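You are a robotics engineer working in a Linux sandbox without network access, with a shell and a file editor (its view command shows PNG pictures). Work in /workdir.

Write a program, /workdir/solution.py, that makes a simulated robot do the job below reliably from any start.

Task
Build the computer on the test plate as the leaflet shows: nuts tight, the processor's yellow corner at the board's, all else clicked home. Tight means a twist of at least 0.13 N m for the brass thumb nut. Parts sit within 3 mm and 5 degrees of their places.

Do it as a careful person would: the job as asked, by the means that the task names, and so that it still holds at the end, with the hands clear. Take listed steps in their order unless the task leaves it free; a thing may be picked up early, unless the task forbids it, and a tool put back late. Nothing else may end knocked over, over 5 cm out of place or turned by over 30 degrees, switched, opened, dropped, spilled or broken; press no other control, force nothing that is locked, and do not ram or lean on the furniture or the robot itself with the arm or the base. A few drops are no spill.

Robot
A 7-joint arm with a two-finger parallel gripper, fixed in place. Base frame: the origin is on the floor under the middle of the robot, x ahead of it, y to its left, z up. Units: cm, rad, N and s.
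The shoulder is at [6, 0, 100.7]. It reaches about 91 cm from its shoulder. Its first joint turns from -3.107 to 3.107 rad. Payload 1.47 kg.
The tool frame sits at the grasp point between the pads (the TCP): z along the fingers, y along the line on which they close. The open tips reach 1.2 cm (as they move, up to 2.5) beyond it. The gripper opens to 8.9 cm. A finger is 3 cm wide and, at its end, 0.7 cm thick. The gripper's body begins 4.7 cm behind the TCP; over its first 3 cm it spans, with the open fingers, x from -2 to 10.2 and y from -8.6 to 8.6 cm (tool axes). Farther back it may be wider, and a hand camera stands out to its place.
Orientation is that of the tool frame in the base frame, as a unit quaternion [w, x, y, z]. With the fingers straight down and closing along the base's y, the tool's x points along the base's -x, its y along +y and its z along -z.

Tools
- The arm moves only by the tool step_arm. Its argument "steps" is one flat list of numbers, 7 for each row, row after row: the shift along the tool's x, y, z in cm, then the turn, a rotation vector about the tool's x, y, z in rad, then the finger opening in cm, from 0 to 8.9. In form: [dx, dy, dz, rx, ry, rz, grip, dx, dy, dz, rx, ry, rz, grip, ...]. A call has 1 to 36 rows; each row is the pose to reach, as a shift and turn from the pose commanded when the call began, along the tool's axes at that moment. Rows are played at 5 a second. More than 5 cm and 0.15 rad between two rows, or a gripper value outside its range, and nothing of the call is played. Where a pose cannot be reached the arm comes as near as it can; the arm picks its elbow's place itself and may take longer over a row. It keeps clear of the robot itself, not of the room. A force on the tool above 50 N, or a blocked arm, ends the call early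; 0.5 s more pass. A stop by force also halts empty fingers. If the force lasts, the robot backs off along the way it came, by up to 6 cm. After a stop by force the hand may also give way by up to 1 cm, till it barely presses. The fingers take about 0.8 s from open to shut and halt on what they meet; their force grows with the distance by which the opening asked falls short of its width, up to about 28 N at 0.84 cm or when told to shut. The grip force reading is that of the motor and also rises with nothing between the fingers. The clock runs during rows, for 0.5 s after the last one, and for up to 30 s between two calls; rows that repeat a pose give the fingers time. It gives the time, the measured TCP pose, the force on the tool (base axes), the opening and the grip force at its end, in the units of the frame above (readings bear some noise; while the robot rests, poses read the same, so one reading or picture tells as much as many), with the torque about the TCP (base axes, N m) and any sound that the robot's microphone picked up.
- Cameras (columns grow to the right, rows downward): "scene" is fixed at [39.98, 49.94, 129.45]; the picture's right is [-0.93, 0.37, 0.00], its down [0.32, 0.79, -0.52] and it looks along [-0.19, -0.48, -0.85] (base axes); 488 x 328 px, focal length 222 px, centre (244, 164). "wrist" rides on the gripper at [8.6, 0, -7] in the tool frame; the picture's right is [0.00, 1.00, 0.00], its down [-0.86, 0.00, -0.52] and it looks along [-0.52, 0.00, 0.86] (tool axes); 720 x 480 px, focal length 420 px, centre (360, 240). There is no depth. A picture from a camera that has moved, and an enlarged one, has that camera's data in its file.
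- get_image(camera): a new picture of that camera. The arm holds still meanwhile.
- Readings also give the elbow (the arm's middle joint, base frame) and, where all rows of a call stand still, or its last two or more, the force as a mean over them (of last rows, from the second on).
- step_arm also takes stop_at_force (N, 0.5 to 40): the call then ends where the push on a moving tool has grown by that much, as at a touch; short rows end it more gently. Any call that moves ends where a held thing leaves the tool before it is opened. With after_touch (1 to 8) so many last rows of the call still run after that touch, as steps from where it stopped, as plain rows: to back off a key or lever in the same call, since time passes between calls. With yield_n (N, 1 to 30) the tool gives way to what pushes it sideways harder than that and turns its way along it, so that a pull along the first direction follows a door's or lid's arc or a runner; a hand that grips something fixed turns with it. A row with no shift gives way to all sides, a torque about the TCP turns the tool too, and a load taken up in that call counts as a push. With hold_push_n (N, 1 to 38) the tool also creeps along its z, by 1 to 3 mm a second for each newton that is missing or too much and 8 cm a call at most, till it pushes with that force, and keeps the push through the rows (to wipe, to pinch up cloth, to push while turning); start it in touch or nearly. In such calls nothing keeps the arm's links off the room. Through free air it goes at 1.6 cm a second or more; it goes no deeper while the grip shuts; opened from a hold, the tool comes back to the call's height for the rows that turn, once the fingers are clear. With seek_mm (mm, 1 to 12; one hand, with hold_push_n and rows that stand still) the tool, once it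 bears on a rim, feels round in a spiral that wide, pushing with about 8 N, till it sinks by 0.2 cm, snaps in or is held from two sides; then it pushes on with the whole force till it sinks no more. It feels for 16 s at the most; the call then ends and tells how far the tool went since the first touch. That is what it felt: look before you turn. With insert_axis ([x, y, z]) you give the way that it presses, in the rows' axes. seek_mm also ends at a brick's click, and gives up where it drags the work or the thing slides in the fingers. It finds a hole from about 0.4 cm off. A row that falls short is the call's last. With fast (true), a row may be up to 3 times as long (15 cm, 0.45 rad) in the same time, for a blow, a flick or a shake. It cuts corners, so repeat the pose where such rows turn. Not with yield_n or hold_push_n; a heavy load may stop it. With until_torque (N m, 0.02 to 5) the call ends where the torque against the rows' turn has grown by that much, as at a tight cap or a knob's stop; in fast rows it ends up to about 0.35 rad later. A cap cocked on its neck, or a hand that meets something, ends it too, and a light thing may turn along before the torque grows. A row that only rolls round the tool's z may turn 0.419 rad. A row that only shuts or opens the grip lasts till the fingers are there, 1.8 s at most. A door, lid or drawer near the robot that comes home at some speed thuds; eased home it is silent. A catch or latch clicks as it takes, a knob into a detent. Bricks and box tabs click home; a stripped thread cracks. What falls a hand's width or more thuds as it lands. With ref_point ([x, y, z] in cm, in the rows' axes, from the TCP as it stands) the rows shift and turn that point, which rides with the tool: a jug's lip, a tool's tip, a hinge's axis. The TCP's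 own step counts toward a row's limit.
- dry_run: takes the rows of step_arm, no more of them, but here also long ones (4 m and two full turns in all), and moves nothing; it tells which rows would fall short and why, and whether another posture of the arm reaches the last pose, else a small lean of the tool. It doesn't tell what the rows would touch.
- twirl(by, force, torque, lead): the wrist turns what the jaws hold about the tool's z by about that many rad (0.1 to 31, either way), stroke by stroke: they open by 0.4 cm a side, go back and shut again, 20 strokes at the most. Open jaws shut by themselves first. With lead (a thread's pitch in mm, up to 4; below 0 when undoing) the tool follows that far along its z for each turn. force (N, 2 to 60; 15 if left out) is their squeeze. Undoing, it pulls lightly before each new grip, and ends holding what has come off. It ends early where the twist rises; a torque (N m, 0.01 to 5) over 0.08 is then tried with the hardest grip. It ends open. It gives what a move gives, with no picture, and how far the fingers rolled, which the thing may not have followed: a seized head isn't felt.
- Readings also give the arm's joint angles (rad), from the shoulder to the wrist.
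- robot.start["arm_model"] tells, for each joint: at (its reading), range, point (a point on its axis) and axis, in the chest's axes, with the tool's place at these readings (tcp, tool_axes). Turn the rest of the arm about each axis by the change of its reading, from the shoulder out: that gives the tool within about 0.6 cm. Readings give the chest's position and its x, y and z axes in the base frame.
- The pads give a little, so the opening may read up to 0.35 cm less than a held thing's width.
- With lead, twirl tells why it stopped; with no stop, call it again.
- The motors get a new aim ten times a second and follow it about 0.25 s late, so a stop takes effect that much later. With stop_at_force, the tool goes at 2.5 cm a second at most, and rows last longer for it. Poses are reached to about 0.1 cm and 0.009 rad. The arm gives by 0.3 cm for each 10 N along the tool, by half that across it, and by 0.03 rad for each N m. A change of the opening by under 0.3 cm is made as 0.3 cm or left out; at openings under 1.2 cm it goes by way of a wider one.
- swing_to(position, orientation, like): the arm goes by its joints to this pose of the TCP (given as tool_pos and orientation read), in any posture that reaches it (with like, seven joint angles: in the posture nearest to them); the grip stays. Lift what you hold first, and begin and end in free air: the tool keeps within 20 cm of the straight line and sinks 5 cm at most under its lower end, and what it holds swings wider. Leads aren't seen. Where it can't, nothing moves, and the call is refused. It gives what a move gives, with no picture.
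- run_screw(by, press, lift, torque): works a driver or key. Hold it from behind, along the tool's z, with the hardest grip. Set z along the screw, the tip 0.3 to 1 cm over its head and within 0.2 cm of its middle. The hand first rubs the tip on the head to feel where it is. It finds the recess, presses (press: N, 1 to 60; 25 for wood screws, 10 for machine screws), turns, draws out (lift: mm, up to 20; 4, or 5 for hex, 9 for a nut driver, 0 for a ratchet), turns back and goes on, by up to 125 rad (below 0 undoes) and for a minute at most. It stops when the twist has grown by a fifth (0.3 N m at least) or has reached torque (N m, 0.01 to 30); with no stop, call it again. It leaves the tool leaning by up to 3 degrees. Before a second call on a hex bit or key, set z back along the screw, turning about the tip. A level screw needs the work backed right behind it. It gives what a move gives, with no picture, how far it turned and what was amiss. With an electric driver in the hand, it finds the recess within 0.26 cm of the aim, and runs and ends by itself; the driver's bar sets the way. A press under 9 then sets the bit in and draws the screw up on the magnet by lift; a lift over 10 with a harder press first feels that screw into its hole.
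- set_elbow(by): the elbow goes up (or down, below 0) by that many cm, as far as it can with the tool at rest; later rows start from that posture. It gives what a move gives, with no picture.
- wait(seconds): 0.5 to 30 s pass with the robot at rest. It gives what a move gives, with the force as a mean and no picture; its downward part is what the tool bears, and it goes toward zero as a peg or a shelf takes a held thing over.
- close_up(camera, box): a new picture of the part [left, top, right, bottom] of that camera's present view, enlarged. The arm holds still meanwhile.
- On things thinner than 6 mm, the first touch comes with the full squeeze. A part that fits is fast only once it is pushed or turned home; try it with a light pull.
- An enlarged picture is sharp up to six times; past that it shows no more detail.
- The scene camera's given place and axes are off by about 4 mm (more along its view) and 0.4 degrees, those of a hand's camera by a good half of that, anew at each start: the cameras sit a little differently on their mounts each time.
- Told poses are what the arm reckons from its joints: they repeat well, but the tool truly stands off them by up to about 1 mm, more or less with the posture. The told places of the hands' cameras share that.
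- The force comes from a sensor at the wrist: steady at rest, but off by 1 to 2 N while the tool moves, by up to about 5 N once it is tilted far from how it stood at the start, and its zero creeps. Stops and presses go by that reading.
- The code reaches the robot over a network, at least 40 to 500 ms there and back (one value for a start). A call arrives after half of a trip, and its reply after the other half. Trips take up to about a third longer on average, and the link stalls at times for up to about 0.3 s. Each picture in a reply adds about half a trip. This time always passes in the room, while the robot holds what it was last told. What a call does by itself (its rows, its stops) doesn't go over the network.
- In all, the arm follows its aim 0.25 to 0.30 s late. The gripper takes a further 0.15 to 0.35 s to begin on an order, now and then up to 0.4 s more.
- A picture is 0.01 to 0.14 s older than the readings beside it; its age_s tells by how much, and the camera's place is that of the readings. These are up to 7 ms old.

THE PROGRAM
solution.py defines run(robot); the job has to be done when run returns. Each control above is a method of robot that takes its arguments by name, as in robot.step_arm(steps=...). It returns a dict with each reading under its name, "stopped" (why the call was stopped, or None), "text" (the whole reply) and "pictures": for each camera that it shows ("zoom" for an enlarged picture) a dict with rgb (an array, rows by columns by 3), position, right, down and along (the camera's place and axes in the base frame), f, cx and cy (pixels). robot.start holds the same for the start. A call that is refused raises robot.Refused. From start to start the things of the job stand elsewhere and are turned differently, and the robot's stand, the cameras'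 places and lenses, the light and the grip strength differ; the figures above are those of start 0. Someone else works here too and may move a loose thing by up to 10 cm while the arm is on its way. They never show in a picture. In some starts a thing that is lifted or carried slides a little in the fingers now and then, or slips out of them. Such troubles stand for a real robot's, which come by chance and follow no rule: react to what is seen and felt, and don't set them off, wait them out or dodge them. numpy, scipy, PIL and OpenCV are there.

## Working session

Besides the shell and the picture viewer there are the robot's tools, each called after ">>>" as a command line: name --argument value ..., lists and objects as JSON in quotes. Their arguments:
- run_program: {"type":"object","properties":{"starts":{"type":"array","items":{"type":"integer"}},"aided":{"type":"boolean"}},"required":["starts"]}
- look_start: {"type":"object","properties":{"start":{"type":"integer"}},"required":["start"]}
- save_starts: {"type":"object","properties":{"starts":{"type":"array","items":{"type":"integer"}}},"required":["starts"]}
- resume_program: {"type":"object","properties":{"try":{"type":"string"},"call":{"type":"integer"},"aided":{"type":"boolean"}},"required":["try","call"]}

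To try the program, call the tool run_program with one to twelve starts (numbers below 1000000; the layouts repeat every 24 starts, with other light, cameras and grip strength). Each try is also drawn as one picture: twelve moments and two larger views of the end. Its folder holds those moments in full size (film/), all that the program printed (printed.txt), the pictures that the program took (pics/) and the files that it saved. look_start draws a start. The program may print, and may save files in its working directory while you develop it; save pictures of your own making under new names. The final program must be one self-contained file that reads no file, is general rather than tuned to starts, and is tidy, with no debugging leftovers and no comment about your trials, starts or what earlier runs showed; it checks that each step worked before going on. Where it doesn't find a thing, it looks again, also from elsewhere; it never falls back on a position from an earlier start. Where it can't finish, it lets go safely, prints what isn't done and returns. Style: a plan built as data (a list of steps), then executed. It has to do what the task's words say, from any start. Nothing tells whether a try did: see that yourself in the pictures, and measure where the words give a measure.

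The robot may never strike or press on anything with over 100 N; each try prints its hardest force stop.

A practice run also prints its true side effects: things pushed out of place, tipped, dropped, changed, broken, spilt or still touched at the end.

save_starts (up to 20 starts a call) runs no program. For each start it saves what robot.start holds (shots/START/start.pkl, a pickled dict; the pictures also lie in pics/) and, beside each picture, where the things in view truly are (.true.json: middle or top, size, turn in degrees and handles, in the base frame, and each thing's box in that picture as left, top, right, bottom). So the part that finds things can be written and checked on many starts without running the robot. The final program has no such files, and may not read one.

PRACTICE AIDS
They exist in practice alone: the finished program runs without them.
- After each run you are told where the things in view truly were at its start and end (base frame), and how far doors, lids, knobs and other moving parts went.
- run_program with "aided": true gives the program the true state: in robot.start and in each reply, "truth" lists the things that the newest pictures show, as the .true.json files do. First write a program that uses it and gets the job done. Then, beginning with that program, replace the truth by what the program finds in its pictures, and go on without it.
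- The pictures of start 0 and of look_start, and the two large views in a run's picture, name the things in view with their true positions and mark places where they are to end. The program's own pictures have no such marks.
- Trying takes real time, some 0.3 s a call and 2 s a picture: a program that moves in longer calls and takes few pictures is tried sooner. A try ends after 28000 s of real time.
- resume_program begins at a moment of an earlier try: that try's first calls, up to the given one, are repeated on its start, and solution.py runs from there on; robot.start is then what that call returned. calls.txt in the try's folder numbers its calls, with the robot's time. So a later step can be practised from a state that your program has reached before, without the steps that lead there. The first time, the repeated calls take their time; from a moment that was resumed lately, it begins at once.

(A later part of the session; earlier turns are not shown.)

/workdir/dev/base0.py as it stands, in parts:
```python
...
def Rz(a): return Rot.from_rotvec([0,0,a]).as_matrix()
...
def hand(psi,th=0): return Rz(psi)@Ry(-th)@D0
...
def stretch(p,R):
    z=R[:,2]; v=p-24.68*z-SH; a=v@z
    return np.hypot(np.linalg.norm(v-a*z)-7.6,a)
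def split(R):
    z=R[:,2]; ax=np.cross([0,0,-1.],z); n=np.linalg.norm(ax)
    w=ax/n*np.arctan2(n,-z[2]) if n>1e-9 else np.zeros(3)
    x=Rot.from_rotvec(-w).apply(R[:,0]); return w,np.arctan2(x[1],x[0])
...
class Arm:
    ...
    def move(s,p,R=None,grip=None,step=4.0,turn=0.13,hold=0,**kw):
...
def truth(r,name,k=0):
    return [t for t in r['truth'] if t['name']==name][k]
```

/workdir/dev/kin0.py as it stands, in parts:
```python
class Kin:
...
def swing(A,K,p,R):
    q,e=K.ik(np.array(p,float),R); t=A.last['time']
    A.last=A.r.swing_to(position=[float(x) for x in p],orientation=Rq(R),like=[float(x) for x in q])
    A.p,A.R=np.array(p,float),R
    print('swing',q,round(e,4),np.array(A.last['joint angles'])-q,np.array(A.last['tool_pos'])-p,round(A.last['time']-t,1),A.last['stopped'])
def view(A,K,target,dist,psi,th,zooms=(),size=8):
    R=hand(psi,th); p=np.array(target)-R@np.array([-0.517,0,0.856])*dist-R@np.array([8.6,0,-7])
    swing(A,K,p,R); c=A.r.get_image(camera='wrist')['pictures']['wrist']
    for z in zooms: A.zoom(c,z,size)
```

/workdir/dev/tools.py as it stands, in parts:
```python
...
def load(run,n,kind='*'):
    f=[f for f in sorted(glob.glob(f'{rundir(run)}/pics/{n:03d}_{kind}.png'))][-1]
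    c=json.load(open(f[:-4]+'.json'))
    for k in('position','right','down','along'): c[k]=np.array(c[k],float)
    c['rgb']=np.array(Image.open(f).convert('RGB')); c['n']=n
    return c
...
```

```bash
cd /workdir; ls; ls dev runs; cat dev/base0.py dev/kin0.py dev/tools.py dev/mont.py
```

```text
dev
pics
runs
shots
solution.py
start0
view
dev:
ba1.py
base0.py
board007.pkl
e1.py
e2.py
e3.py
e4.py
e5.py
eng0.py
fitboard.py
fitboard2.py
fitholder.py
fitsmall.py
kin0.py
mont.py
mount10.pkl
tools.py

runs:
002_start1
004_start0
005_start11
006_start11
007_start10
008_start10
008_start21
008_start6
import numpy as np, os, sys, pickle, json, time
from scipy.spatial.transform import Rotation as Rot, Slerp
np.set_printoptions(precision=3, suppress=True, linewidth=160)
def qR(q): return Rot.from_quat([q[1],q[2],q[3],q[0]]).as_matrix()
def Rq(R):
    q=Rot.from_matrix(R).as_quat(); return [float(q[3]),float(q[0]),float(q[1]),float(q[2])]
def Rz(a): return Rot.from_rotvec([0,0,a]).as_matrix()
def Ry(a): return Rot.from_rotvec([0,a,0]).as_matrix()
def Rx(a): return Rot.from_rotvec([a,0,0]).as_matrix()
def wrap(a): return (a+np.pi)%(2*np.pi)-np.pi
D0=np.diag([1.,-1,-1]); SH=np.array([6,0,100.7]); rad=np.radians
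def hand(psi,th=0): return Rz(psi)@Ry(-th)@D0
def az(p): return np.arctan2(p[1],p[0]-6)
def stretch(p,R):
    z=R[:,2]; v=p-24.68*z-SH; a=v@z
    return np.hypot(np.linalg.norm(v-a*z)-7.6,a)
def split(R):
    z=R[:,2]; ax=np.cross([0,0,-1.],z); n=np.linalg.norm(ax)
    w=ax/n*np.arctan2(n,-z[2]) if n>1e-9 else np.zeros(3)
    x=Rot.from_rotvec(-w).apply(R[:,0]); return w,np.arctan2(x[1],x[0])
def short(r):
    return ' | '.join(l for l in r['text'].split('\n') if not l.startswith(('chest','elbow','joints allow')))
class Arm:
    def __init__(s,robot):
        s.r=robot; s.last=robot.start; s.grip=8.9
        if 'tool_pos' not in s.last: s.last=robot.wait(seconds=0.5)
        s.sync()
    def sync(s):
        s.p=np.array(s.last['tool_pos'],float); s.R=qR(s.last['orientation'])
    def play(s,path,**kw):
        for k in range(0,len(path),36):
            rows=[]
            for p,R in path[k:k+36]: rows+=list(s.R.T@(p-s.p))+list(Rot.from_matrix(s.R.T@R).as_rotvec())+[s.grip]
            s.last=s.r.step_arm(steps=[float(x) for x in rows],**kw)
            if s.last['stopped'] or np.linalg.norm(np.array(s.last['tool_pos'])-p)>1.5:
                print('STOP',short(s.last)); s.sync(); return s.last
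            s.p,s.R=p,R
        return s.last
    def move(s,p,R=None,grip=None,step=4.0,turn=0.13,hold=0,**kw):
        p=np.array(p,float); R=s.R if R is None else R
        if grip is not None: s.grip=grip
        w0,a0=split(s.R); w1,a1=split(R)
        j=s.last['joint angles']
        u=az(s.p)-j[6]; a0=u+wrap(a0-u); a1=az(p)+wrap(a1-az(p))
        n=int(max(1,np.ceil(np.linalg.norm(p-s.p)/step),np.ceil((np.linalg.norm(w1-w0)+abs(a1-a0))/turn)))
        path=[(s.p+(p-s.p)*t,Rot.from_rotvec(w0+(w1-w0)*t).as_matrix()@hand(a0+(a1-a0)*t)) for t in np.arange(1,n+1)/n]
        return s.play(path+path[-1:]*hold,**kw)
    def look(s,target,dist,psi=0.,th=0.543,grip=None,zoom=None,off=0.):
        R=hand(psi,th)
        along=R@Ry(-off)@np.array([-0.517,0,0.856])
        cam=np.array(target)-along*dist
        p=cam-R@np.array([8.6,0,-7])
        print('look',p,round(stretch(p,R),1))
        s.move(p,R,grip=grip,hold=1)
        r=s.r.get_image(camera='wrist')
        if zoom: r=s.zoom(r['pictures']['wrist'],target,zoom)
        return r
    def zoom(s,c,target,size):
        d=np.array(target)-c['position']; z=d@c['along']
        u=c['cx']+c['f']*(d@c['right'])/z; v=c['cy']+c['f']*(d@c['down'])/z
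        h=max(40,c['f']*size/z/2); w=1.5*h
        u=np.clip(u,w,720-w); v=np.clip(v,h,480-h)
        return s.r.close_up(camera='wrist',box=[int(u-w),int(v-h),int(u+w),int(v+h)])
def truth(r,name,k=0):
    return [t for t in r['truth'] if t['name']==name][k]
class Kin:
    def __init__(s,start):
        m=start['arm_model']; s.at=np.array(m['at']); s.lim=np.array(m['range']); s.pt=np.array(m['point'])+[0,0,100.7]
        s.ax=np.array(m['axis']); s.ax/=np.linalg.norm(s.ax,axis=1,keepdims=True); s.tcp=np.array(m['tcp'])+[0,0,100.7]; s.R=np.array(m['tool_axes']).T
    def fk(s,q):
        Rs=Rot.from_rotvec(s.ax*(q-s.at)[:,None]).as_matrix(); R=np.eye(3); t=np.zeros(3); P=[];A=[]
        for k in range(7):
            P.append(R@s.pt[k]+t); A.append(R@s.ax[k]); t=t+R@(s.pt[k]-Rs[k]@s.pt[k]); R=R@Rs[k]
        return R@s.tcp+t,R@s.R,np.array(P),np.array(A)
    def ik(s,p,R):
        a=az(p-24.7*R[:,2]); w,psi=split(R)
        q=np.array([a,.4,0,1.6,0,.6,np.clip(wrap(a-psi),-2.9,2.9)]); W=np.array([0,0,1,0,1,0,0.])
        for it in range(60):
            x,Rx_,P,A=s.fk(q); e=np.r_[(p-x)/20,Rot.from_matrix(R@Rx_.T).as_rotvec()]
            J=np.r_[np.cross(A,x-P).T/20,A.T]
            d=np.linalg.solve(J.T@J*1e4+np.diag(W+.3),J.T@e*1e4-W*q)
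            q=np.clip(q+d*min(1,.4/abs(d).max()),s.lim[:,0]+.03,s.lim[:,1]-.03)
            if abs(d).max()<2e-3: break
        return q,np.linalg.norm(e)
def swing(A,K,p,R):
    q,e=K.ik(np.array(p,float),R); t=A.last['time']
    A.last=A.r.swing_to(position=[float(x) for x in p],orientation=Rq(R),like=[float(x) for x in q])
    A.p,A.R=np.array(p,float),R
    print('swing',q,round(e,4),np.array(A.last['joint angles'])-q,np.array(A.last['tool_pos'])-p,round(A.last['time']-t,1),A.last['stopped'])
def view(A,K,target,dist,psi,th,zooms=(),size=8):
    R=hand(psi,th); p=np.array(target)-R@np.array([-0.517,0,0.856])*dist-R@np.array([8.6,0,-7])
    swing(A,K,p,R); c=A.r.get_image(camera='wrist')['pictures']['wrist']
    for z in zooms: A.zoom(c,z,size)
import numpy as np, json, glob, cv2
from PIL import Image
from scipy.spatial.transform import Rotation as Rot
np.set_printoptions(precision=3, suppress=True, linewidth=160)
def rundir(run): return sorted(glob.glob(f'/workdir/runs/{run}*'))[-1]
def load(run,n,kind='*'):
    f=[f for f in sorted(glob.glob(f'{rundir(run)}/pics/{n:03d}_{kind}.png'))][-1]
    c=json.load(open(f[:-4]+'.json'))
    for k in('position','right','down','along'): c[k]=np.array(c[k],float)
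    c['rgb']=np.array(Image.open(f).convert('RGB')); c['n']=n
    return c
def nums(run,kind='*'): return sorted(set(int(f.split('/')[-1].split('_')[0]) for f in glob.glob(f'{rundir(run)}/pics/*_{kind}.png')))
def camR(c):
    M=np.array([c['right'],c['down'],c['along']]).T
    u,s,v=np.linalg.svd(M); return u@v
def save(name,ims,cols=2):
    if not isinstance(ims,list): ims=[ims]
    h=max(i.shape[0] for i in ims); w=max(i.shape[1] for i in ims); cols=min(cols,len(ims))
    M=np.zeros((h*((len(ims)+cols-1)//cols),w*cols,3),np.uint8)
    for k,i in enumerate(ims):
        if i.ndim==2: i=np.dstack([i]*3)
        M[h*(k//cols):h*(k//cols)+i.shape[0],w*(k%cols):w*(k%cols)+i.shape[1]]=np.clip(i,0,255)
    Image.fromarray(M).save(f'/workdir/view/{name}.png')
import sys,glob
from PIL import Image, ImageDraw
# usage: mont.py rundir out cols scale n1 n2 ...
run,out,cols,sc=sys.argv[1],sys.argv[2],int(sys.argv[3]),float(sys.argv[4])
run=sorted(glob.glob(f'/workdir/runs/{run}*'))[-1]
fs=[]
for a in sys.argv[5:]:
    if '-' in a:
        lo,hi=map(int,a.split('-')); ns=range(lo,hi+1)
    else: ns=[int(a)]
    for n in ns: fs+=sorted(glob.glob(f'{run}/pics/{n:03d}_*.png'))
w,h=int(720*sc),int(480*sc)
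M=Image.new('RGB',(w*cols,h*((len(fs)+cols-1)//cols)))
for i,f in enumerate(fs):
    im=Image.open(f).convert('RGB'); im.thumbnail((w,h),Image.LANCZOS) if sc<=1 else None
    if sc>1: im=im.resize((int(im.width*sc),int(im.height*sc)),Image.LANCZOS)
    ImageDraw.Draw(im).text((3,3),f.split('/')[-1][:-4],fill=(255,255,0)); M.paste(im,(w*(i%cols),h*(i//cols)))
M.save(f'/workdir/view/{out}.png'); print(len(fs),M.size)
```

```bash
cd /workdir; cat dev/eng0.py; cat dev/fitholder.py | head -120
```

```text
"""first edge engine + offline dimension fitter"""
from tools import *
from scipy.optimize import least_squares
def cue_image(rgb,cue):
    f=cv2.GaussianBlur(rgb.astype(np.float32),(0,0),0.7); r,g,b=f[...,0],f[...,1],f[...,2]; s=r+g+b+30
    return {'light':lambda:(r+g+b)/400,'dark':lambda:-(r+g+b)/400,'red':lambda:(r-g)/s*2,'blue':lambda:(b-r/2-g/2)/s*3,
            'yellow':lambda:(r+g-2*b)/s*1.5,'green':lambda:(2*g-r-b)/s*2,'purple':lambda:(r+b-2*g)/s*2,'any':lambda:(r+g+b)/400}[cue]()
def seg(a,b,A,B,I,cue,n):
    a,b=np.array(a,float),np.array(b,float); t=(np.arange(n)+.5)/n*.8+.1 if n>1 else np.array([.5])
    T=(b-a)/np.linalg.norm(b-a)
    return [(a+(b-a)*k,T,np.array(A,float),np.array(B,float),np.array(I,float),cue) for k in t]
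def poly(pts,cue,n=8,normal=(0,0,1),sides=None):
    pts=np.array(pts,float); c=pts.mean(0); out=[]
    for i,(a,b) in enumerate(zip(pts,np.roll(pts,-1,0))):
        if sides is not None and i not in sides: continue
        I=np.cross(normal,b-a); I/=np.linalg.norm(I); I*=np.sign(I@(c-a))
        out+=seg(a,b,normal,(0,0,0),I,cue,n)
    return out
def rect(x,y,z,w,h,cue,n=8,sides=None): return poly([(x-w/2,y-h/2,z),(x+w/2,y-h/2,z),(x+w/2,y+h/2,z),(x-w/2,y+h/2,z)],cue,n,sides=sides)
def disc(x,y,z,r,cue,n=20):
    return [(np.array([x+r*np.cos(a),y+r*np.sin(a),z]),np.array([-np.sin(a),np.cos(a),0]),np.array([0,0,1.]),np.zeros(3),-np.array([np.cos(a),np.sin(a),0]),cue) for a in np.arange(n)*2*np.pi/n]
def block(lo,hi,cue,n=8):
    out=[]; E=np.eye(3); L=np.array([lo,hi],float)
    for k in range(3):
        i,j=(k+1)%3,(k+2)%3
        for si in(0,1):
            for sj in(0,1):
                a=np.zeros(3); a[i]=L[si,i]; a[j]=L[sj,j]; b=a.copy(); a[k]=L[0,k]; b[k]=L[1,k]
                A=E[i]*(2*si-1); B=E[j]*(2*sj-1); out+=seg(a,b,A,B,-(A+B),cue,n)
    return out
def drum(x,y,z0,z1,r,cue,n=32):
    out=[]; d=np.pi/n
    U=lambda a:np.array([np.cos(a),np.sin(a),0])
    for a in np.arange(n)*2*d:
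        c=np.array([x,y,0])+r*U(a)
        for z,s in((z0,-1),(z1,1)): out.append((c+[0,0,z],U(a+np.pi/2),U(a),np.array([0,0,s*1.]),-U(a)-[0,0,s],cue))
        out+=seg(c+[0,0,z0],c+[0,0,z1],U(a-d),U(a+d),-U(a),cue,6)
    return out
def pack(L): return [np.array([s[k] for s in L]) for k in range(6)]
def proj(c,P):
    q=(P-c['o'])@c['R']; return c['f']*q[:,:2]/q[:,2:]+[c['cx']-.5,c['cy']-.5],q[:,2]
def hidden(P,o,boxes):
    h=np.zeros(len(P),bool); d=o-P; d/=np.linalg.norm(d,axis=1,keepdims=True); d=np.where(abs(d)<1e-9,1e-9,d)
    for lo,hi in boxes:
        a=(np.array(lo)+.02-P)/d; b=(np.array(hi)-.02-P)/d
        t0=np.minimum(a,b).max(1); t1=np.maximum(a,b).min(1); h|=(t1>np.maximum(t0,0.05))
    return h
def match(c,M,R,t,reach,boxes=(),thr=0.012):
    """reach in cm; returns idx, uv found, normals"""
    P,T,A,B,I,cue=M; o=R.T@(c['o']-t); v=o-P; v/=np.linalg.norm(v,axis=1,keepdims=True)
    ok=((A*v).sum(1)>0)!=((B*v).sum(1)>0)
    W=P@R.T+t; uv,z=proj(c,W); H,Wd=c['rgb'].shape[:2]
    ok&=(uv[:,0]>6)&(uv[:,0]<Wd-6)&(uv[:,1]>6)&(uv[:,1]<H-6)&(z>0)&~hidden(P,o,boxes)
    tt=proj(c,W+.01*T@R.T)[0]-uv; tt/=np.linalg.norm(tt,axis=1,keepdims=True)+1e-12; n=tt[:,::-1]*[1,-1]
    n*=np.sign(((proj(c,W+.01*I@R.T)[0]-uv)*n).sum(1))[:,None]
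    idx=np.where(ok)[0]
    if not len(idx): return idx,uv[:0],n[:0],idx
    L=max(2,int(np.ceil(reach*c['f']/np.median(z[idx])))); s=np.arange(-L-1,L+2)
    G=np.zeros((len(idx),len(s)))
    for k in set(cue[idx]):
        if k not in c.setdefault('cues',{}): c['cues'][k]=cue_image(c['rgb'],k)
        m=cue[idx]==k; i=idx[m]
        for e in(-1.5,0,1.5):
            X=(uv[i]+e*tt[i])[:,None]+s[None,:,None]*n[i][:,None]
            G[m]+=cv2.remap(c['cues'][k],X[...,0].astype('f'),X[...,1].astype('f'),cv2.INTER_LINEAR,borderMode=cv2.BORDER_REPLICATE)/3
    D=(G[:,2:]-G[:,:-2])/2; a=cue[idx]=='any'; D[a]=abs(D[a])
    k=(D*np.exp(-.5*(s[1:-1]/L)**2)).argmax(1); good=(k>0)&(k<2*L); k=np.clip(k,1,2*L-1); r=np.arange(len(k))
    good&=D[r,k]>thr
    den=D[r,k-1]-2*D[r,k]+D[r,k+1]; off=k-L+np.clip(.5*(D[r,k-1]-D[r,k+1])/np.minimum(den,-1e-9),-1,1)
    return idx[good],(uv[idx]+off[:,None]*n[idx])[good],n[idx][good],idx
def prep(c):
    c['o']=c['position'].copy(); c['R']=camR(c); c['o0']=c['o'].copy(); c['R0']=c['R'].copy(); return c
def draw(c,M,R,t,boxes=(),sc=1):
    im=cv2.resize(c['rgb'],None,fx=sc,fy=sc,interpolation=cv2.INTER_CUBIC)
    i,u,n,vis=match(c,M,R,t,.05,boxes); uv=proj(c,M[0]@R.T+t)[0]
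    for k in vis: cv2.circle(im,tuple(int(x) for x in np.round(((uv[k]+.5)*sc-.5)*16)),14,(255,0,255) if k in i else (0,255,255),-1,cv2.LINE_AA,4)
    return im
def dimfit(views,build,par,free,R,t,reaches,groups=None,pose_sigma=None,cam_sigma=(.04,.001),verbose=True,mount=None):
    """build(par)->(samples,boxes). groups: per-view group id with own camera correction."""
    par=dict(par); ng=0 if groups is None else max(groups)+1; cam=np.zeros((ng+1 if ng else 0,6)); ps=np.zeros(6); R0,t0=R,t
    pose_sigma=np.array([1,1,1,1,1,1.] if pose_sigma is None else pose_sigma); p0=np.array([par[k] for k in free])
    def apply(x):
        p=dict(par); p.update(zip(free,x[:len(free)])); ps=x[len(free):len(free)+6]; cam=x[len(free)+6:].reshape(-1,6)
        if ng:
            for c,g in zip(views,groups):
                k=cam[g]+cam[-1]+(0 if mount is None else mount); c['o']=c['o0']+c['R0']@k[:3]; c['R']=c['R0']@Rot.from_rotvec(k[3:]).as_matrix()
        return p,R0@Rot.from_rotvec(ps[3:]).as_matrix(),t0+R0@ps[:3],ps,cam
    x=np.r_[p0,ps,cam.ravel()]
    for reach in reaches:
        p,R,t,_,_=apply(x); S,boxes=build(p); M=pack(S); obs=[match(c,M,R,t,reach,boxes) for c in views]
        def res(x):
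            p,R,t,ps,cam=apply(x); W=(pack(build(p)[0])[0] if (len(free) and not np.array_equal(x[:len(free)],xs)) else M[0])@R.T+t
            r=[((proj(c,W[i])[0]-u)*n).sum(1) for c,(i,u,n,_) in zip(views,obs)]
            return np.concatenate(r+[ps/pose_sigma*.3,(cam[:-1]/np.repeat(cam_sigma,3)).ravel()*2,(cam[-1:]/np.repeat([.3,.005] if mount is None else [1e-4,1e-5],3)).ravel()*2,(x[:len(free)]-p0)*1.0])
        xs=x[:len(free)].copy()
        sc=max(.5,reach*8)
        for it in range(4):
            r=res(x); J=np.array([(res(x+1e-5*e)-r)/1e-5 for e in np.eye(len(x))]).T if it==0 else J
            w=1/(1+(r/sc)**2); w[-(6+cam.size+len(free)):]=1
            x=x-np.linalg.solve(J.T@(J*w[:,None]),J.T@(w*r))
        r=res(x)[:-(6+cam.size+len(free))]
        if verbose: print('reach',reach,'n',len(r),'med',np.median(abs(r)).round(3),'in1',(abs(r)<1).mean().round(2))
    p,R,t,ps,cam=apply(x)
    return p,R,t,cam
from eng0 import *
import pickle
run='008_start10'
heads=[14,23,31,40,48,58]
C=[prep(load(run,h+k)) for h in heads for k in range(7)]; G=[i for i,h in enumerate(heads) for k in range(7)]
H=np.array([59.9,3.4,74.8]); Rh=Rot.from_euler('z',-95,degrees=True).as_matrix()
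par=dict(hw=22,hh=17,rx=-3.2,ry1=-6.2,ry2=-2.2,rl=12.7,rw=.6,rz=3.2,rz0=.7,px=7.8,py=-5.5,pw=3.8,pz0=1,pz1=1.15,lw=3.3,lz=1.4,kx=7.8,ky=.5,kz=1.32,kr=1,
 dx=7.8,dy=6.2,dw=1.7,dh=.9,dz0=1.2,dz1=4.2,gx=-3.2,gy=6.2,gl=10,gw=.16,gz=5.8,ta=1.5,ts=1.)
def build(p):
    globals().update(p); S=block((-hw/2,-hh/2,-.8),(hw/2,hh/2,0),'yellow',20); B=[]
    def solid(lo,hi,cue,n=8): B.append((lo,hi)); return block(lo,hi,cue,n)
    B.append(((-11,-8.5,-.8),(11,8.5,0)))
    for y in(ry1,ry2): S+=solid((rx-rl/2,y-rw/2,rz0),(rx+rl/2,y+rw/2,rz),'red',14)
    S+=solid((px-pw/2,py-pw/2,pz0),(px+pw/2,py+pw/2,pz1),'green')
    S+=solid((px-lw/2,py-lw/2,pz1),(px+lw/2,py+lw/2,lz),'purple')
    S+=poly([(px-ta,py-ta,lz),(px-ta+ts,py-ta,lz),(px-ta,py-ta+ts,lz)],'yellow',4)
    S+=disc(kx,ky,kz,kr,'light')
    S+=solid((dx-dw/2,dy-dh/2,dz0),(dx+dw/2,dy+dh/2,dz1),'purple')
    S+=[s for s in solid((gx-gl/2,gy-gw/2,0),(gx+gl/2,gy+gw/2,gz),'blue',14) if s[0][2]>1.9]
    B.append(((-6.2,5.3,1),(.2,6.15,5.4)))
    return S,B
p,R,t,cam=dimfit(C,build,par,[],Rh,H,[.5,.3,.2],G,[1,1,1,.001,.001,1])
free=[k for k in par if k not in('hw',)]
p,R,t,cam=dimfit(C,build,par,free,R,t,[.3,.2,.15,.1,.07,.05],G,[1,1,1,.001,.001,1])
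print({k:round(float(v),2) for k,v in p.items()}); print(t,Rot.from_matrix(R).as_euler('xyz',degrees=True)); print(cam*[1,1,1,57.3,57.3,57.3])
mount=cam[-1].copy(); pickle.dump(mount,open('mount10.pkl','wb'))
Z=[c for c in C if c['f']>500]; BX=build(p)[1][:-1]
def go(name,bl,par,reaches=(.3,.2,.1,.06,.04)):
    def b(p):
        globals().update(p); r=bl(); return r if isinstance(r,tuple) else (r,BX)
    p,_,_,_=dimfit(Z,b,par,list(par),R,t,reaches,None,[1e-4]*6,verbose=False)
    print(name,{k:round(float(v),2) for k,v in p.items()}); return b(p)[0]
S=build(p)[0]
S+=go('gpu sink top',lambda:rect((x0+x1)/2,(y0+gy-.08)/2,z,x1-x0,gy-.08-y0,'yellow',sides=[1,3])+rect((x0+x1)/2,(y0+gy-.08)/2,z,x1-x0,gy-.08-y0,'light',sides=[0]),dict(x0=-6.2,x1=-.2,y0=5.3,z=5.3))
S+=go('gpu port',lambda:rect(x,y,z,w,h,'light'),dict(x=1.2,y=5.8,z=5.3,w=1.2,h=.65))
S+=go('pocket',lambda:rect(x,y,z,w,h,'any'),dict(x=-3.2,y=1.8,z=.5,w=5.7,h=1.6),(.1,.06,.04))
S+=go('label',lambda:poly([(x0,-2.5,z0),(x1,-2.5,z0),(x1,-2.5,z1),(x0,-2.5,z1)],'green',6,(0,-1,0)),dict(x0=-8.9,x1=-4.2,z0=1.3,z1=2.5))
M=pack(S)
save('a',[draw(C[k],M,R,t,BX) for k in(9,11,12,15)])
```

View /workdir/start0/pics/000_scene.png

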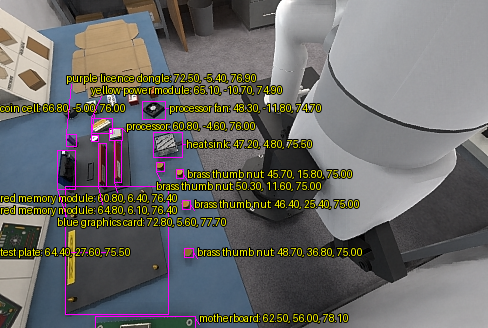

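```bash
cd /workdir; python3 dev/mont.py 008_start10 a 2 1 2 6 10 14; python3 - <<'E'
import json,glob
t=json.load(open('shots/0/pics/000_scene.true.json')) if glob.glob('shots/0/pics/000_scene.true.json') else None
print(glob.glob('shots/0/**',recursive=True))
for x in (t if isinstance(t,list) else t.get('things',t)): print(x)
E
```

```text
4 (1440, 960)
['shots/0/', 'shots/0/start.pkl', 'shots/0/pics', 'shots/0/pics/000_wrist.true.json', 'shots/0/pics/000_scene.png', 'shots/0/pics/000_wrist.json', 'shots/0/pics/000_scene.json', 'shots/0/pics/000_scene.true.json', 'shots/0/pics/000_wrist.png']
{'name': 'test plate', 'centre': [64.4, 27.6, 75.5], 'size': [23.0, 21.0, 3.0], 'yaw': -91.0, 'tilt': 0, 'foot_top_z': [74.0, 77.0], 'box': [65, 186, 168, 314]}
{'name': 'motherboard', 'centre': [62.5, 56.0, 78.1], 'size': [21.0, 19.0, 3.2], 'yaw': -108.0, 'tilt': 0, 'foot_top_z': [76.5, 79.7], 'box': [95, 316, 195, 328]}
{'name': 'processor', 'centre': [60.8, -4.6, 76.0], 'size': [3.8, 3.8, 0.4], 'yaw': -94.0, 'tilt': 0, 'foot_top_z': [75.8, 76.2], 'box': [109, 128, 122, 140]}
{'name': 'brass thumb nut', 'centre': [46.4, 25.4, 75.0], 'size': [1.9, 1.9, 2.1], 'yaw': -112.0, 'tilt': 0, 'foot_top_z': [74.0, 76.1], 'box': [182, 200, 190, 209]}
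{'name': 'brass thumb nut', 'centre': [48.7, 36.8, 75.0], 'size': [1.9, 1.9, 2.1], 'yaw': 104.0, 'tilt': 0, 'foot_top_z': [74.0, 76.1], 'box': [184, 248, 193, 257]}
{'name': 'brass thumb nut', 'centre': [45.7, 15.8, 75.0], 'size': [1.9, 1.9, 2.1], 'yaw': 26.0, 'tilt': 0, 'foot_top_z': [74.0, 76.1], 'box': [176, 169, 183, 178]}
{'name': 'brass thumb nut', 'centre': [50.3, 11.6, 75.0], 'size': [1.9, 1.9, 2.1], 'yaw': -136.0, 'tilt': 0, 'foot_top_z': [74.0, 76.1], 'box': [156, 162, 164, 171]}
{'name': 'coin cell', 'centre': [66.8, -5.0, 76.0], 'size': [2.0, 2.0, 0.3], 'yaw': -94.0, 'tilt': 0, 'foot_top_z': [75.8, 76.1], 'box': [91, 135, 98, 141]}
{'name': 'heat sink', 'centre': [47.2, 4.8, 75.5], 'size': [8.6, 5.6, 3.0], 'yaw': -1.0, 'tilt': 0, 'foot_top_z': [74.0, 77.0], 'box': [153, 132, 182, 157]}
{'name': 'processor fan', 'centre': [48.3, -11.8, 74.7], 'size': [5.0, 5.0, 1.5], 'yaw': 123.0, 'tilt': 0, 'foot_top_z': [74.0, 75.5], 'box': [142, 101, 165, 119]}
{'name': 'red memory module', 'centre': [60.8, 6.4, 76.4], 'size': [13.3, 0.6, 3.2], 'yaw': -94.0, 'tilt': 0, 'foot_top_z': [74.8, 78.0], 'box': [114, 140, 121, 182]}
{'name': 'red memory module', 'centre': [64.8, 6.1, 76.4], 'size': [13.3, 0.6, 3.2], 'yaw': -94.0, 'tilt': 0, 'foot_top_z': [74.8, 78.0], 'box': [98, 143, 106, 186]}
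{'name': 'yellow power module', 'centre': [65.1, -10.7, 74.9], 'size': [1.2, 5.2, 3.6], 'yaw': -94.0, 'tilt': 96, 'foot_top_z': [74.0, 75.9], 'box': [91, 118, 112, 133]}
{'name': 'purple licence dongle', 'centre': [72.5, -5.4, 76.9], 'size': [1.7, 0.9, 4.2], 'yaw': -94.0, 'tilt': 0, 'foot_top_z': [74.8, 79.0], 'box': [66, 134, 76, 146]}
{'name': 'blue graphics card', 'centre': [72.8, 5.6, 77.7], 'size': [1.0, 10.0, 5.8], 'yaw': 176.0, 'tilt': 1, 'foot_top_z': [74.8, 80.6], 'box': [57, 150, 75, 189]}
```

View /workdir/view/a.png

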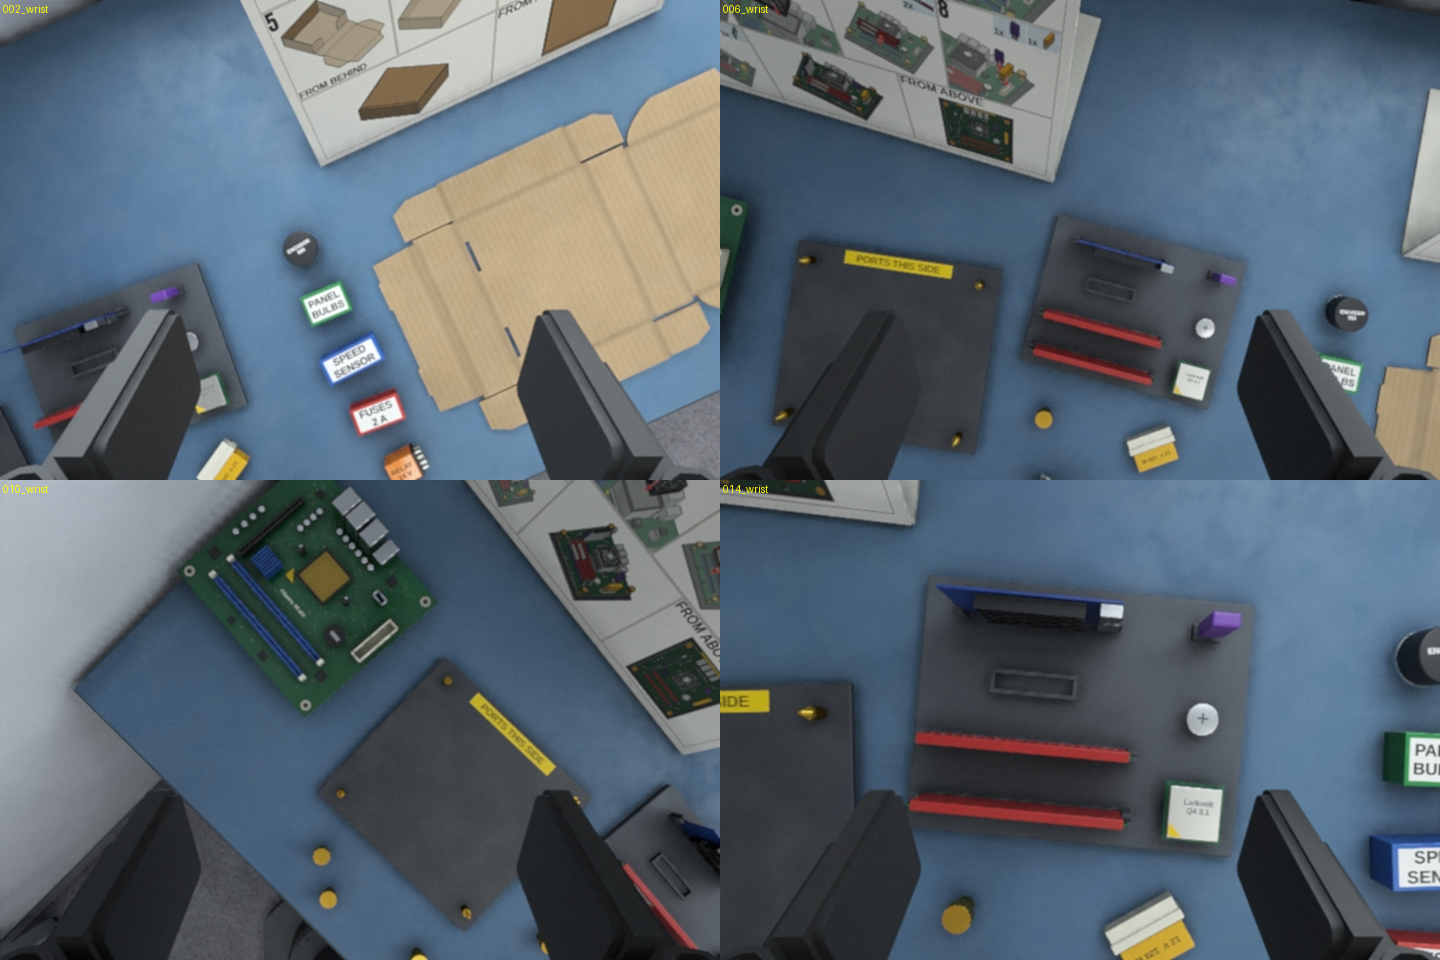

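```bash
cd /workdir; python3 - <<'E'
import json,glob,numpy as np
sh={'test plate':'PL','motherboard':'MB','processor':'cpu','heat sink':'sink','processor fan':'fan','yellow power module':'mod','blue graphics card':'card','brass thumb nut':'n'}
for s in range(24):
    T={}
    for f in sorted(glob.glob(f'shots/{s}/pics/*.true.json')):
        t=json.load(open(f)); t=t if isinstance(t,list) else t['things']
        for x in t:
            if x['name'] in sh: T[(sh[x['name']],tuple(x['centre']))]=x
    o=''
    for (k,c),x in sorted(T.items(),key=lambda a:list(sh.values()).index(a[0][0])):
        r=np.hypot(c[0]-6,c[1])
        o+=f" {k}({c[0]:.0f},{c[1]:.0f}"+(f"|{x['yaw']:.0f}" if k!='n' else '')+(f" t{x['tilt']}" if k=='mod' else '')+")"
    print(s,o)
E
```

```text
0  PL(64,28|-91) MB(62,56|-108) cpu(61,-5|-94) sink(47,5|-1) fan(48,-12|123) mod(65,-11|-94 t96) card(73,6|176) n(46,25) n(49,37) n(46,16) n(50,12)
1  PL(69,28|-173) MB(65,55|-102) cpu(66,-4|-90) sink(56,7|38) fan(56,-11|-60) mod(72,-10|-63 t91) card(78,7|-180) n(50,37) n(52,26) n(51,21) n(52,16)
2  PL(59,33|90) MB(56,62|-87) cpu(57,-1|-98) sink(46,-3|-68) fan(41,9|13) mod(64,-7|-98 t89) card(70,8|172) n(51,48) n(37,22) n(42,37) n(42,30)
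3  PL(61,36|173) MB(60,66|-77) cpu(58,4|-89) sink(42,12|167) fan(43,3|125) mod(38,21|56 t90) card(69,15|-179) n(44,47) n(41,40) n(39,33) n(44,24)
4  PL(59,39|-177) MB(45,65|-88) cpu(56,3|-95) sink(43,13|178) fan(43,5|8) mod(42,39|137 t90) card(69,13|175) n(35,44) n(36,34) n(44,28) n(40,25)
5  PL(59,27|-97) MB(55,55|-110) cpu(58,-7|-87) sink(42,12|-94) fan(38,2|-1) mod(46,-2|156 t90) card(68,4|-177) n(45,24) n(40,29) n(38,21) n(36,14)
6  PL(67,-1|-133) MB(87,22|-143) cpu(43,-25|-135) sink(42,-9|-158) fan(32,-13|-136) mod(64,-44|32 t90) card(59,-25|135) n(58,19) n(41,1) n(52,8)
7  PL(62,32|-90) MB(58,64|-89) cpu(64,-4|-85) sink(46,16|-83) fan(47,-4|-152) mod(80,28|-23 t90) card(74,8|-175) n(48,24)
8  PL(68,26|2) MB(63,52|-96) cpu(60,-6|-95) sink(48,-3|-49) fan(52,-16|71) mod(50,13|-151 t90) card(72,4|175) n(43,16)
9  PL(64,33|-82) MB(65,62|-88) cpu(58,-3|-89) sink(48,11|82) fan(46,-4|121) mod(83,6|-18 t90) card(69,8|-179) n(49,54) n(45,39) n(43,35) n(45,25)
10  PL(51,30|-89) MB(56,58|-94) cpu(54,-4|-95) sink(36,9|70) fan(36,-8|-21) mod(45,-1|29 t90) card(66,6|175) n(36,36) n(34,32) n(36,20) n(47,11)
11  PL(50,36|-85) MB(45,66|-92) cpu(46,3|-90) sink(32,20|-175) fan(36,12|114) mod(74,3|43 t90) card(57,14|180) n(32,55) n(32,42) n(36,36) n(29,29)
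12  PL(59,26|-88) MB(54,52|-91) cpu(57,-8|-86) sink(45,7|-173) fan(45,-3|46) mod(36,22|5 t90) card(68,4|-176) n(43,15)
13  PL(55,44|177) MB(56,71|-105) cpu(50,11|-87) sink(40,25|-124) fan(37,11|-31) mod(73,11|-68 t90) card(61,22|-177) n(35,53) n(37,59) n(33,40) n(38,37)
14  PL(58,26|-88) MB(57,56|-114) cpu(58,-8|-95) sink(42,7|-36) fan(43,-3|-143) mod(51,-8|92 t90) card(70,2|175) n(38,45) n(39,35) n(44,20) n(38,19)
15  PL(55,40|-90) MB(53,72|-111) cpu(48,6|-92) sink(33,19|-64) fan(35,5|-78) mod(75,26|-21 t90) card(60,17|178) n(40,36)
16  PL(64,22|-175) MB(64,49|-72) cpu(58,-12|-91) sink(48,4|-147) fan(50,-14|55) mod(79,-10|121 t90) card(70,-2|179) n(47,36) n(43,27) n(47,22) n(40,5)
17  PL(48,33|-96) MB(56,60|-94) cpu(46,-2|-102) sink(32,13|-122) fan(79,2|124) mod(38,2|155 t90) card(60,6|168) n(43,58) n(33,38) n(34,29) n(33,24)
18  PL(67,34|-87) MB(67,61|-103) cpu(67,-4|-84) sink(56,13|-97) fan(49,8|89) mod(57,4|-107 t90) card(77,8|-174) n(51,40) n(47,37) n(53,32) n(49,24)
19  PL(66,24|-91) MB(62,52|-93) cpu(62,-10|-102) sink(51,4|-85) fan(50,-8|-177) mod(86,-3|-51 t90) card(76,-2|168) n(51,36) n(52,27) n(48,22) n(48,12)
20  PL(53,43|-101) MB(49,70|-78) cpu(51,9|-101) sink(42,24|-86) fan(42,12|-12) mod(34,21|-154 t90) card(64,18|169) n(33,54) n(34,48) n(38,35) n(33,32)
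21  PL(68,34|-89) MB(63,61|-70) cpu(62,1|-91) sink(53,7|59) fan(55,-7|82) mod(86,2|-41 t90) card(74,12|179) n(54,41) n(54,37) n(53,28) n(48,16)
22  PL(61,33|-98) MB(62,61|-92) cpu(56,-2|-92) sink(46,8|173) fan(37,10|0) mod(41,-8|97 t90) card(67,9|178) n(40,52) n(42,29) n(38,19) n(44,22)
23  PL(54,42|99) MB(56,68|-90) cpu(50,7|-89) sink(39,17|45) fan(74,4|115) mod(57,13|-111 t90) card(61,18|-179) n(35,60) n(40,59) n(39,46)
```

```bash
cd /workdir; cat > dev/p0.py <<'E'
TIP=lambda g:np.interp(g,[0,1.2,2,3,4,5.5,7,8.9],[2.52,2.61,2.61,2.57,2.48,2.28,1.93,1.29])
def say(tag,r):
    ex=[l for l in r['text'].split('\n') if not l.startswith(('chest','elbow','joint','time','tool_pos','orient','ft_','wrist_','finger_','grasp_','mean'))]
    print(tag,'t',r['time'],np.array(r['tool_pos']),'F',r.get('mean force',r['ft_force']),'T',r['wrist_torque'],'g',r['finger_gap'],r['grasp_force'],r['stopped'],ex)
def pose(t):
    return np.array(t['centre'],float),rad(t['yaw'])
def tcp_for(low,R,g):
    """TCP such that the lowest finger corner's line is at point low (xy = centre of the contact)"""
    z=R[:,2]; x=R[:,0]; s=-np.sign(x[2]) if abs(x[2])>.12 else 0
    return np.array(low)-z*TIP(g)-x*1.5*s+np.array([0,0,(1.5*abs(x[2]) if s==0 else 0)])
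def fix(A,n=1):
    for k in range(n):
        e=A.p-np.array(A.last['tool_pos']); p=A.p.copy(); 
        if np.linalg.norm(e)>.02: A.move(p+e,hold=1); A.p=p
def show(A,names):
    r=A.r.get_image(camera='wrist')
    for t in r['truth']:
        if any(n in t['name'] for n in names): print('   ',t['name'],t['centre'],t.get('yaw'),t.get('tilt'),t.get('foot_top_z'))
    return r
E
cat > dev/p1.py <<'E'
def run(robot):
    A=Arm(robot); K=Kin(robot.start)
    view(A,K,(52,45,75),50,rad(45),.65); r=show(A,['mother','plate'])
    b,yb=pose(truth(r,'motherboard')); p,yp=pose(truth(r,'test plate'))
    b[2]=76.66
    g=b+Rz(yb)@[0,-5.55,.08]
    R=hand(yb+np.pi,rad(12)); T=tcp_for(g,R,3.3)
    print(stretch(T,R)); A.grip=5.0; A.move(A.p,hold=3)
    swing(A,K,T+[0,0,6],R); A.r.get_image(camera='wrist')
    say('down',A.move(T,step=1.5,stop_at_force=8)); 
    say('grip',A.move(A.p,grip=0,hold=5))
    say('lift',A.move(A.p+[0,0,2],step=.5,hold=3)); show(A,['mother'])
    say('lift',A.move(A.p+[0,-3,5],step=1,hold=3)); show(A,['mother'])
    p[2]=76.1+.16
    Rt=Rz(yp-yb)@R; Tt=p+Rz(yp-yb)@(T-b)
    say('over',A.move(Tt+[0,0,6],Rt,step=2,hold=2)); show(A,['mother']); robot.get_image(camera='scene')
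    say('over',A.move(Tt+[0,0,1.5],Rt,step=2,hold=2)); r=show(A,['mother'])
    b2,y2=pose(truth(r,'motherboard')); d=p-b2; d[2]=0
    A.move(A.p+d,hold=1); r=show(A,['mother'])
    say('down',A.move(A.p-[0,0,2],step=.3,stop_at_force=5)); show(A,['mother','plate'])
    say('open',A.move(A.p,grip=5,hold=3)); A.move(A.p+[0,0,8]); show(A,['mother','plate'])
    view(A,K,b,30,rad(50),.8); A.r.get_image(camera='scene')
E
cat dev/base0.py dev/kin0.py dev/p0.py dev/p1.py > solution.py
```

```text
(no output)
```

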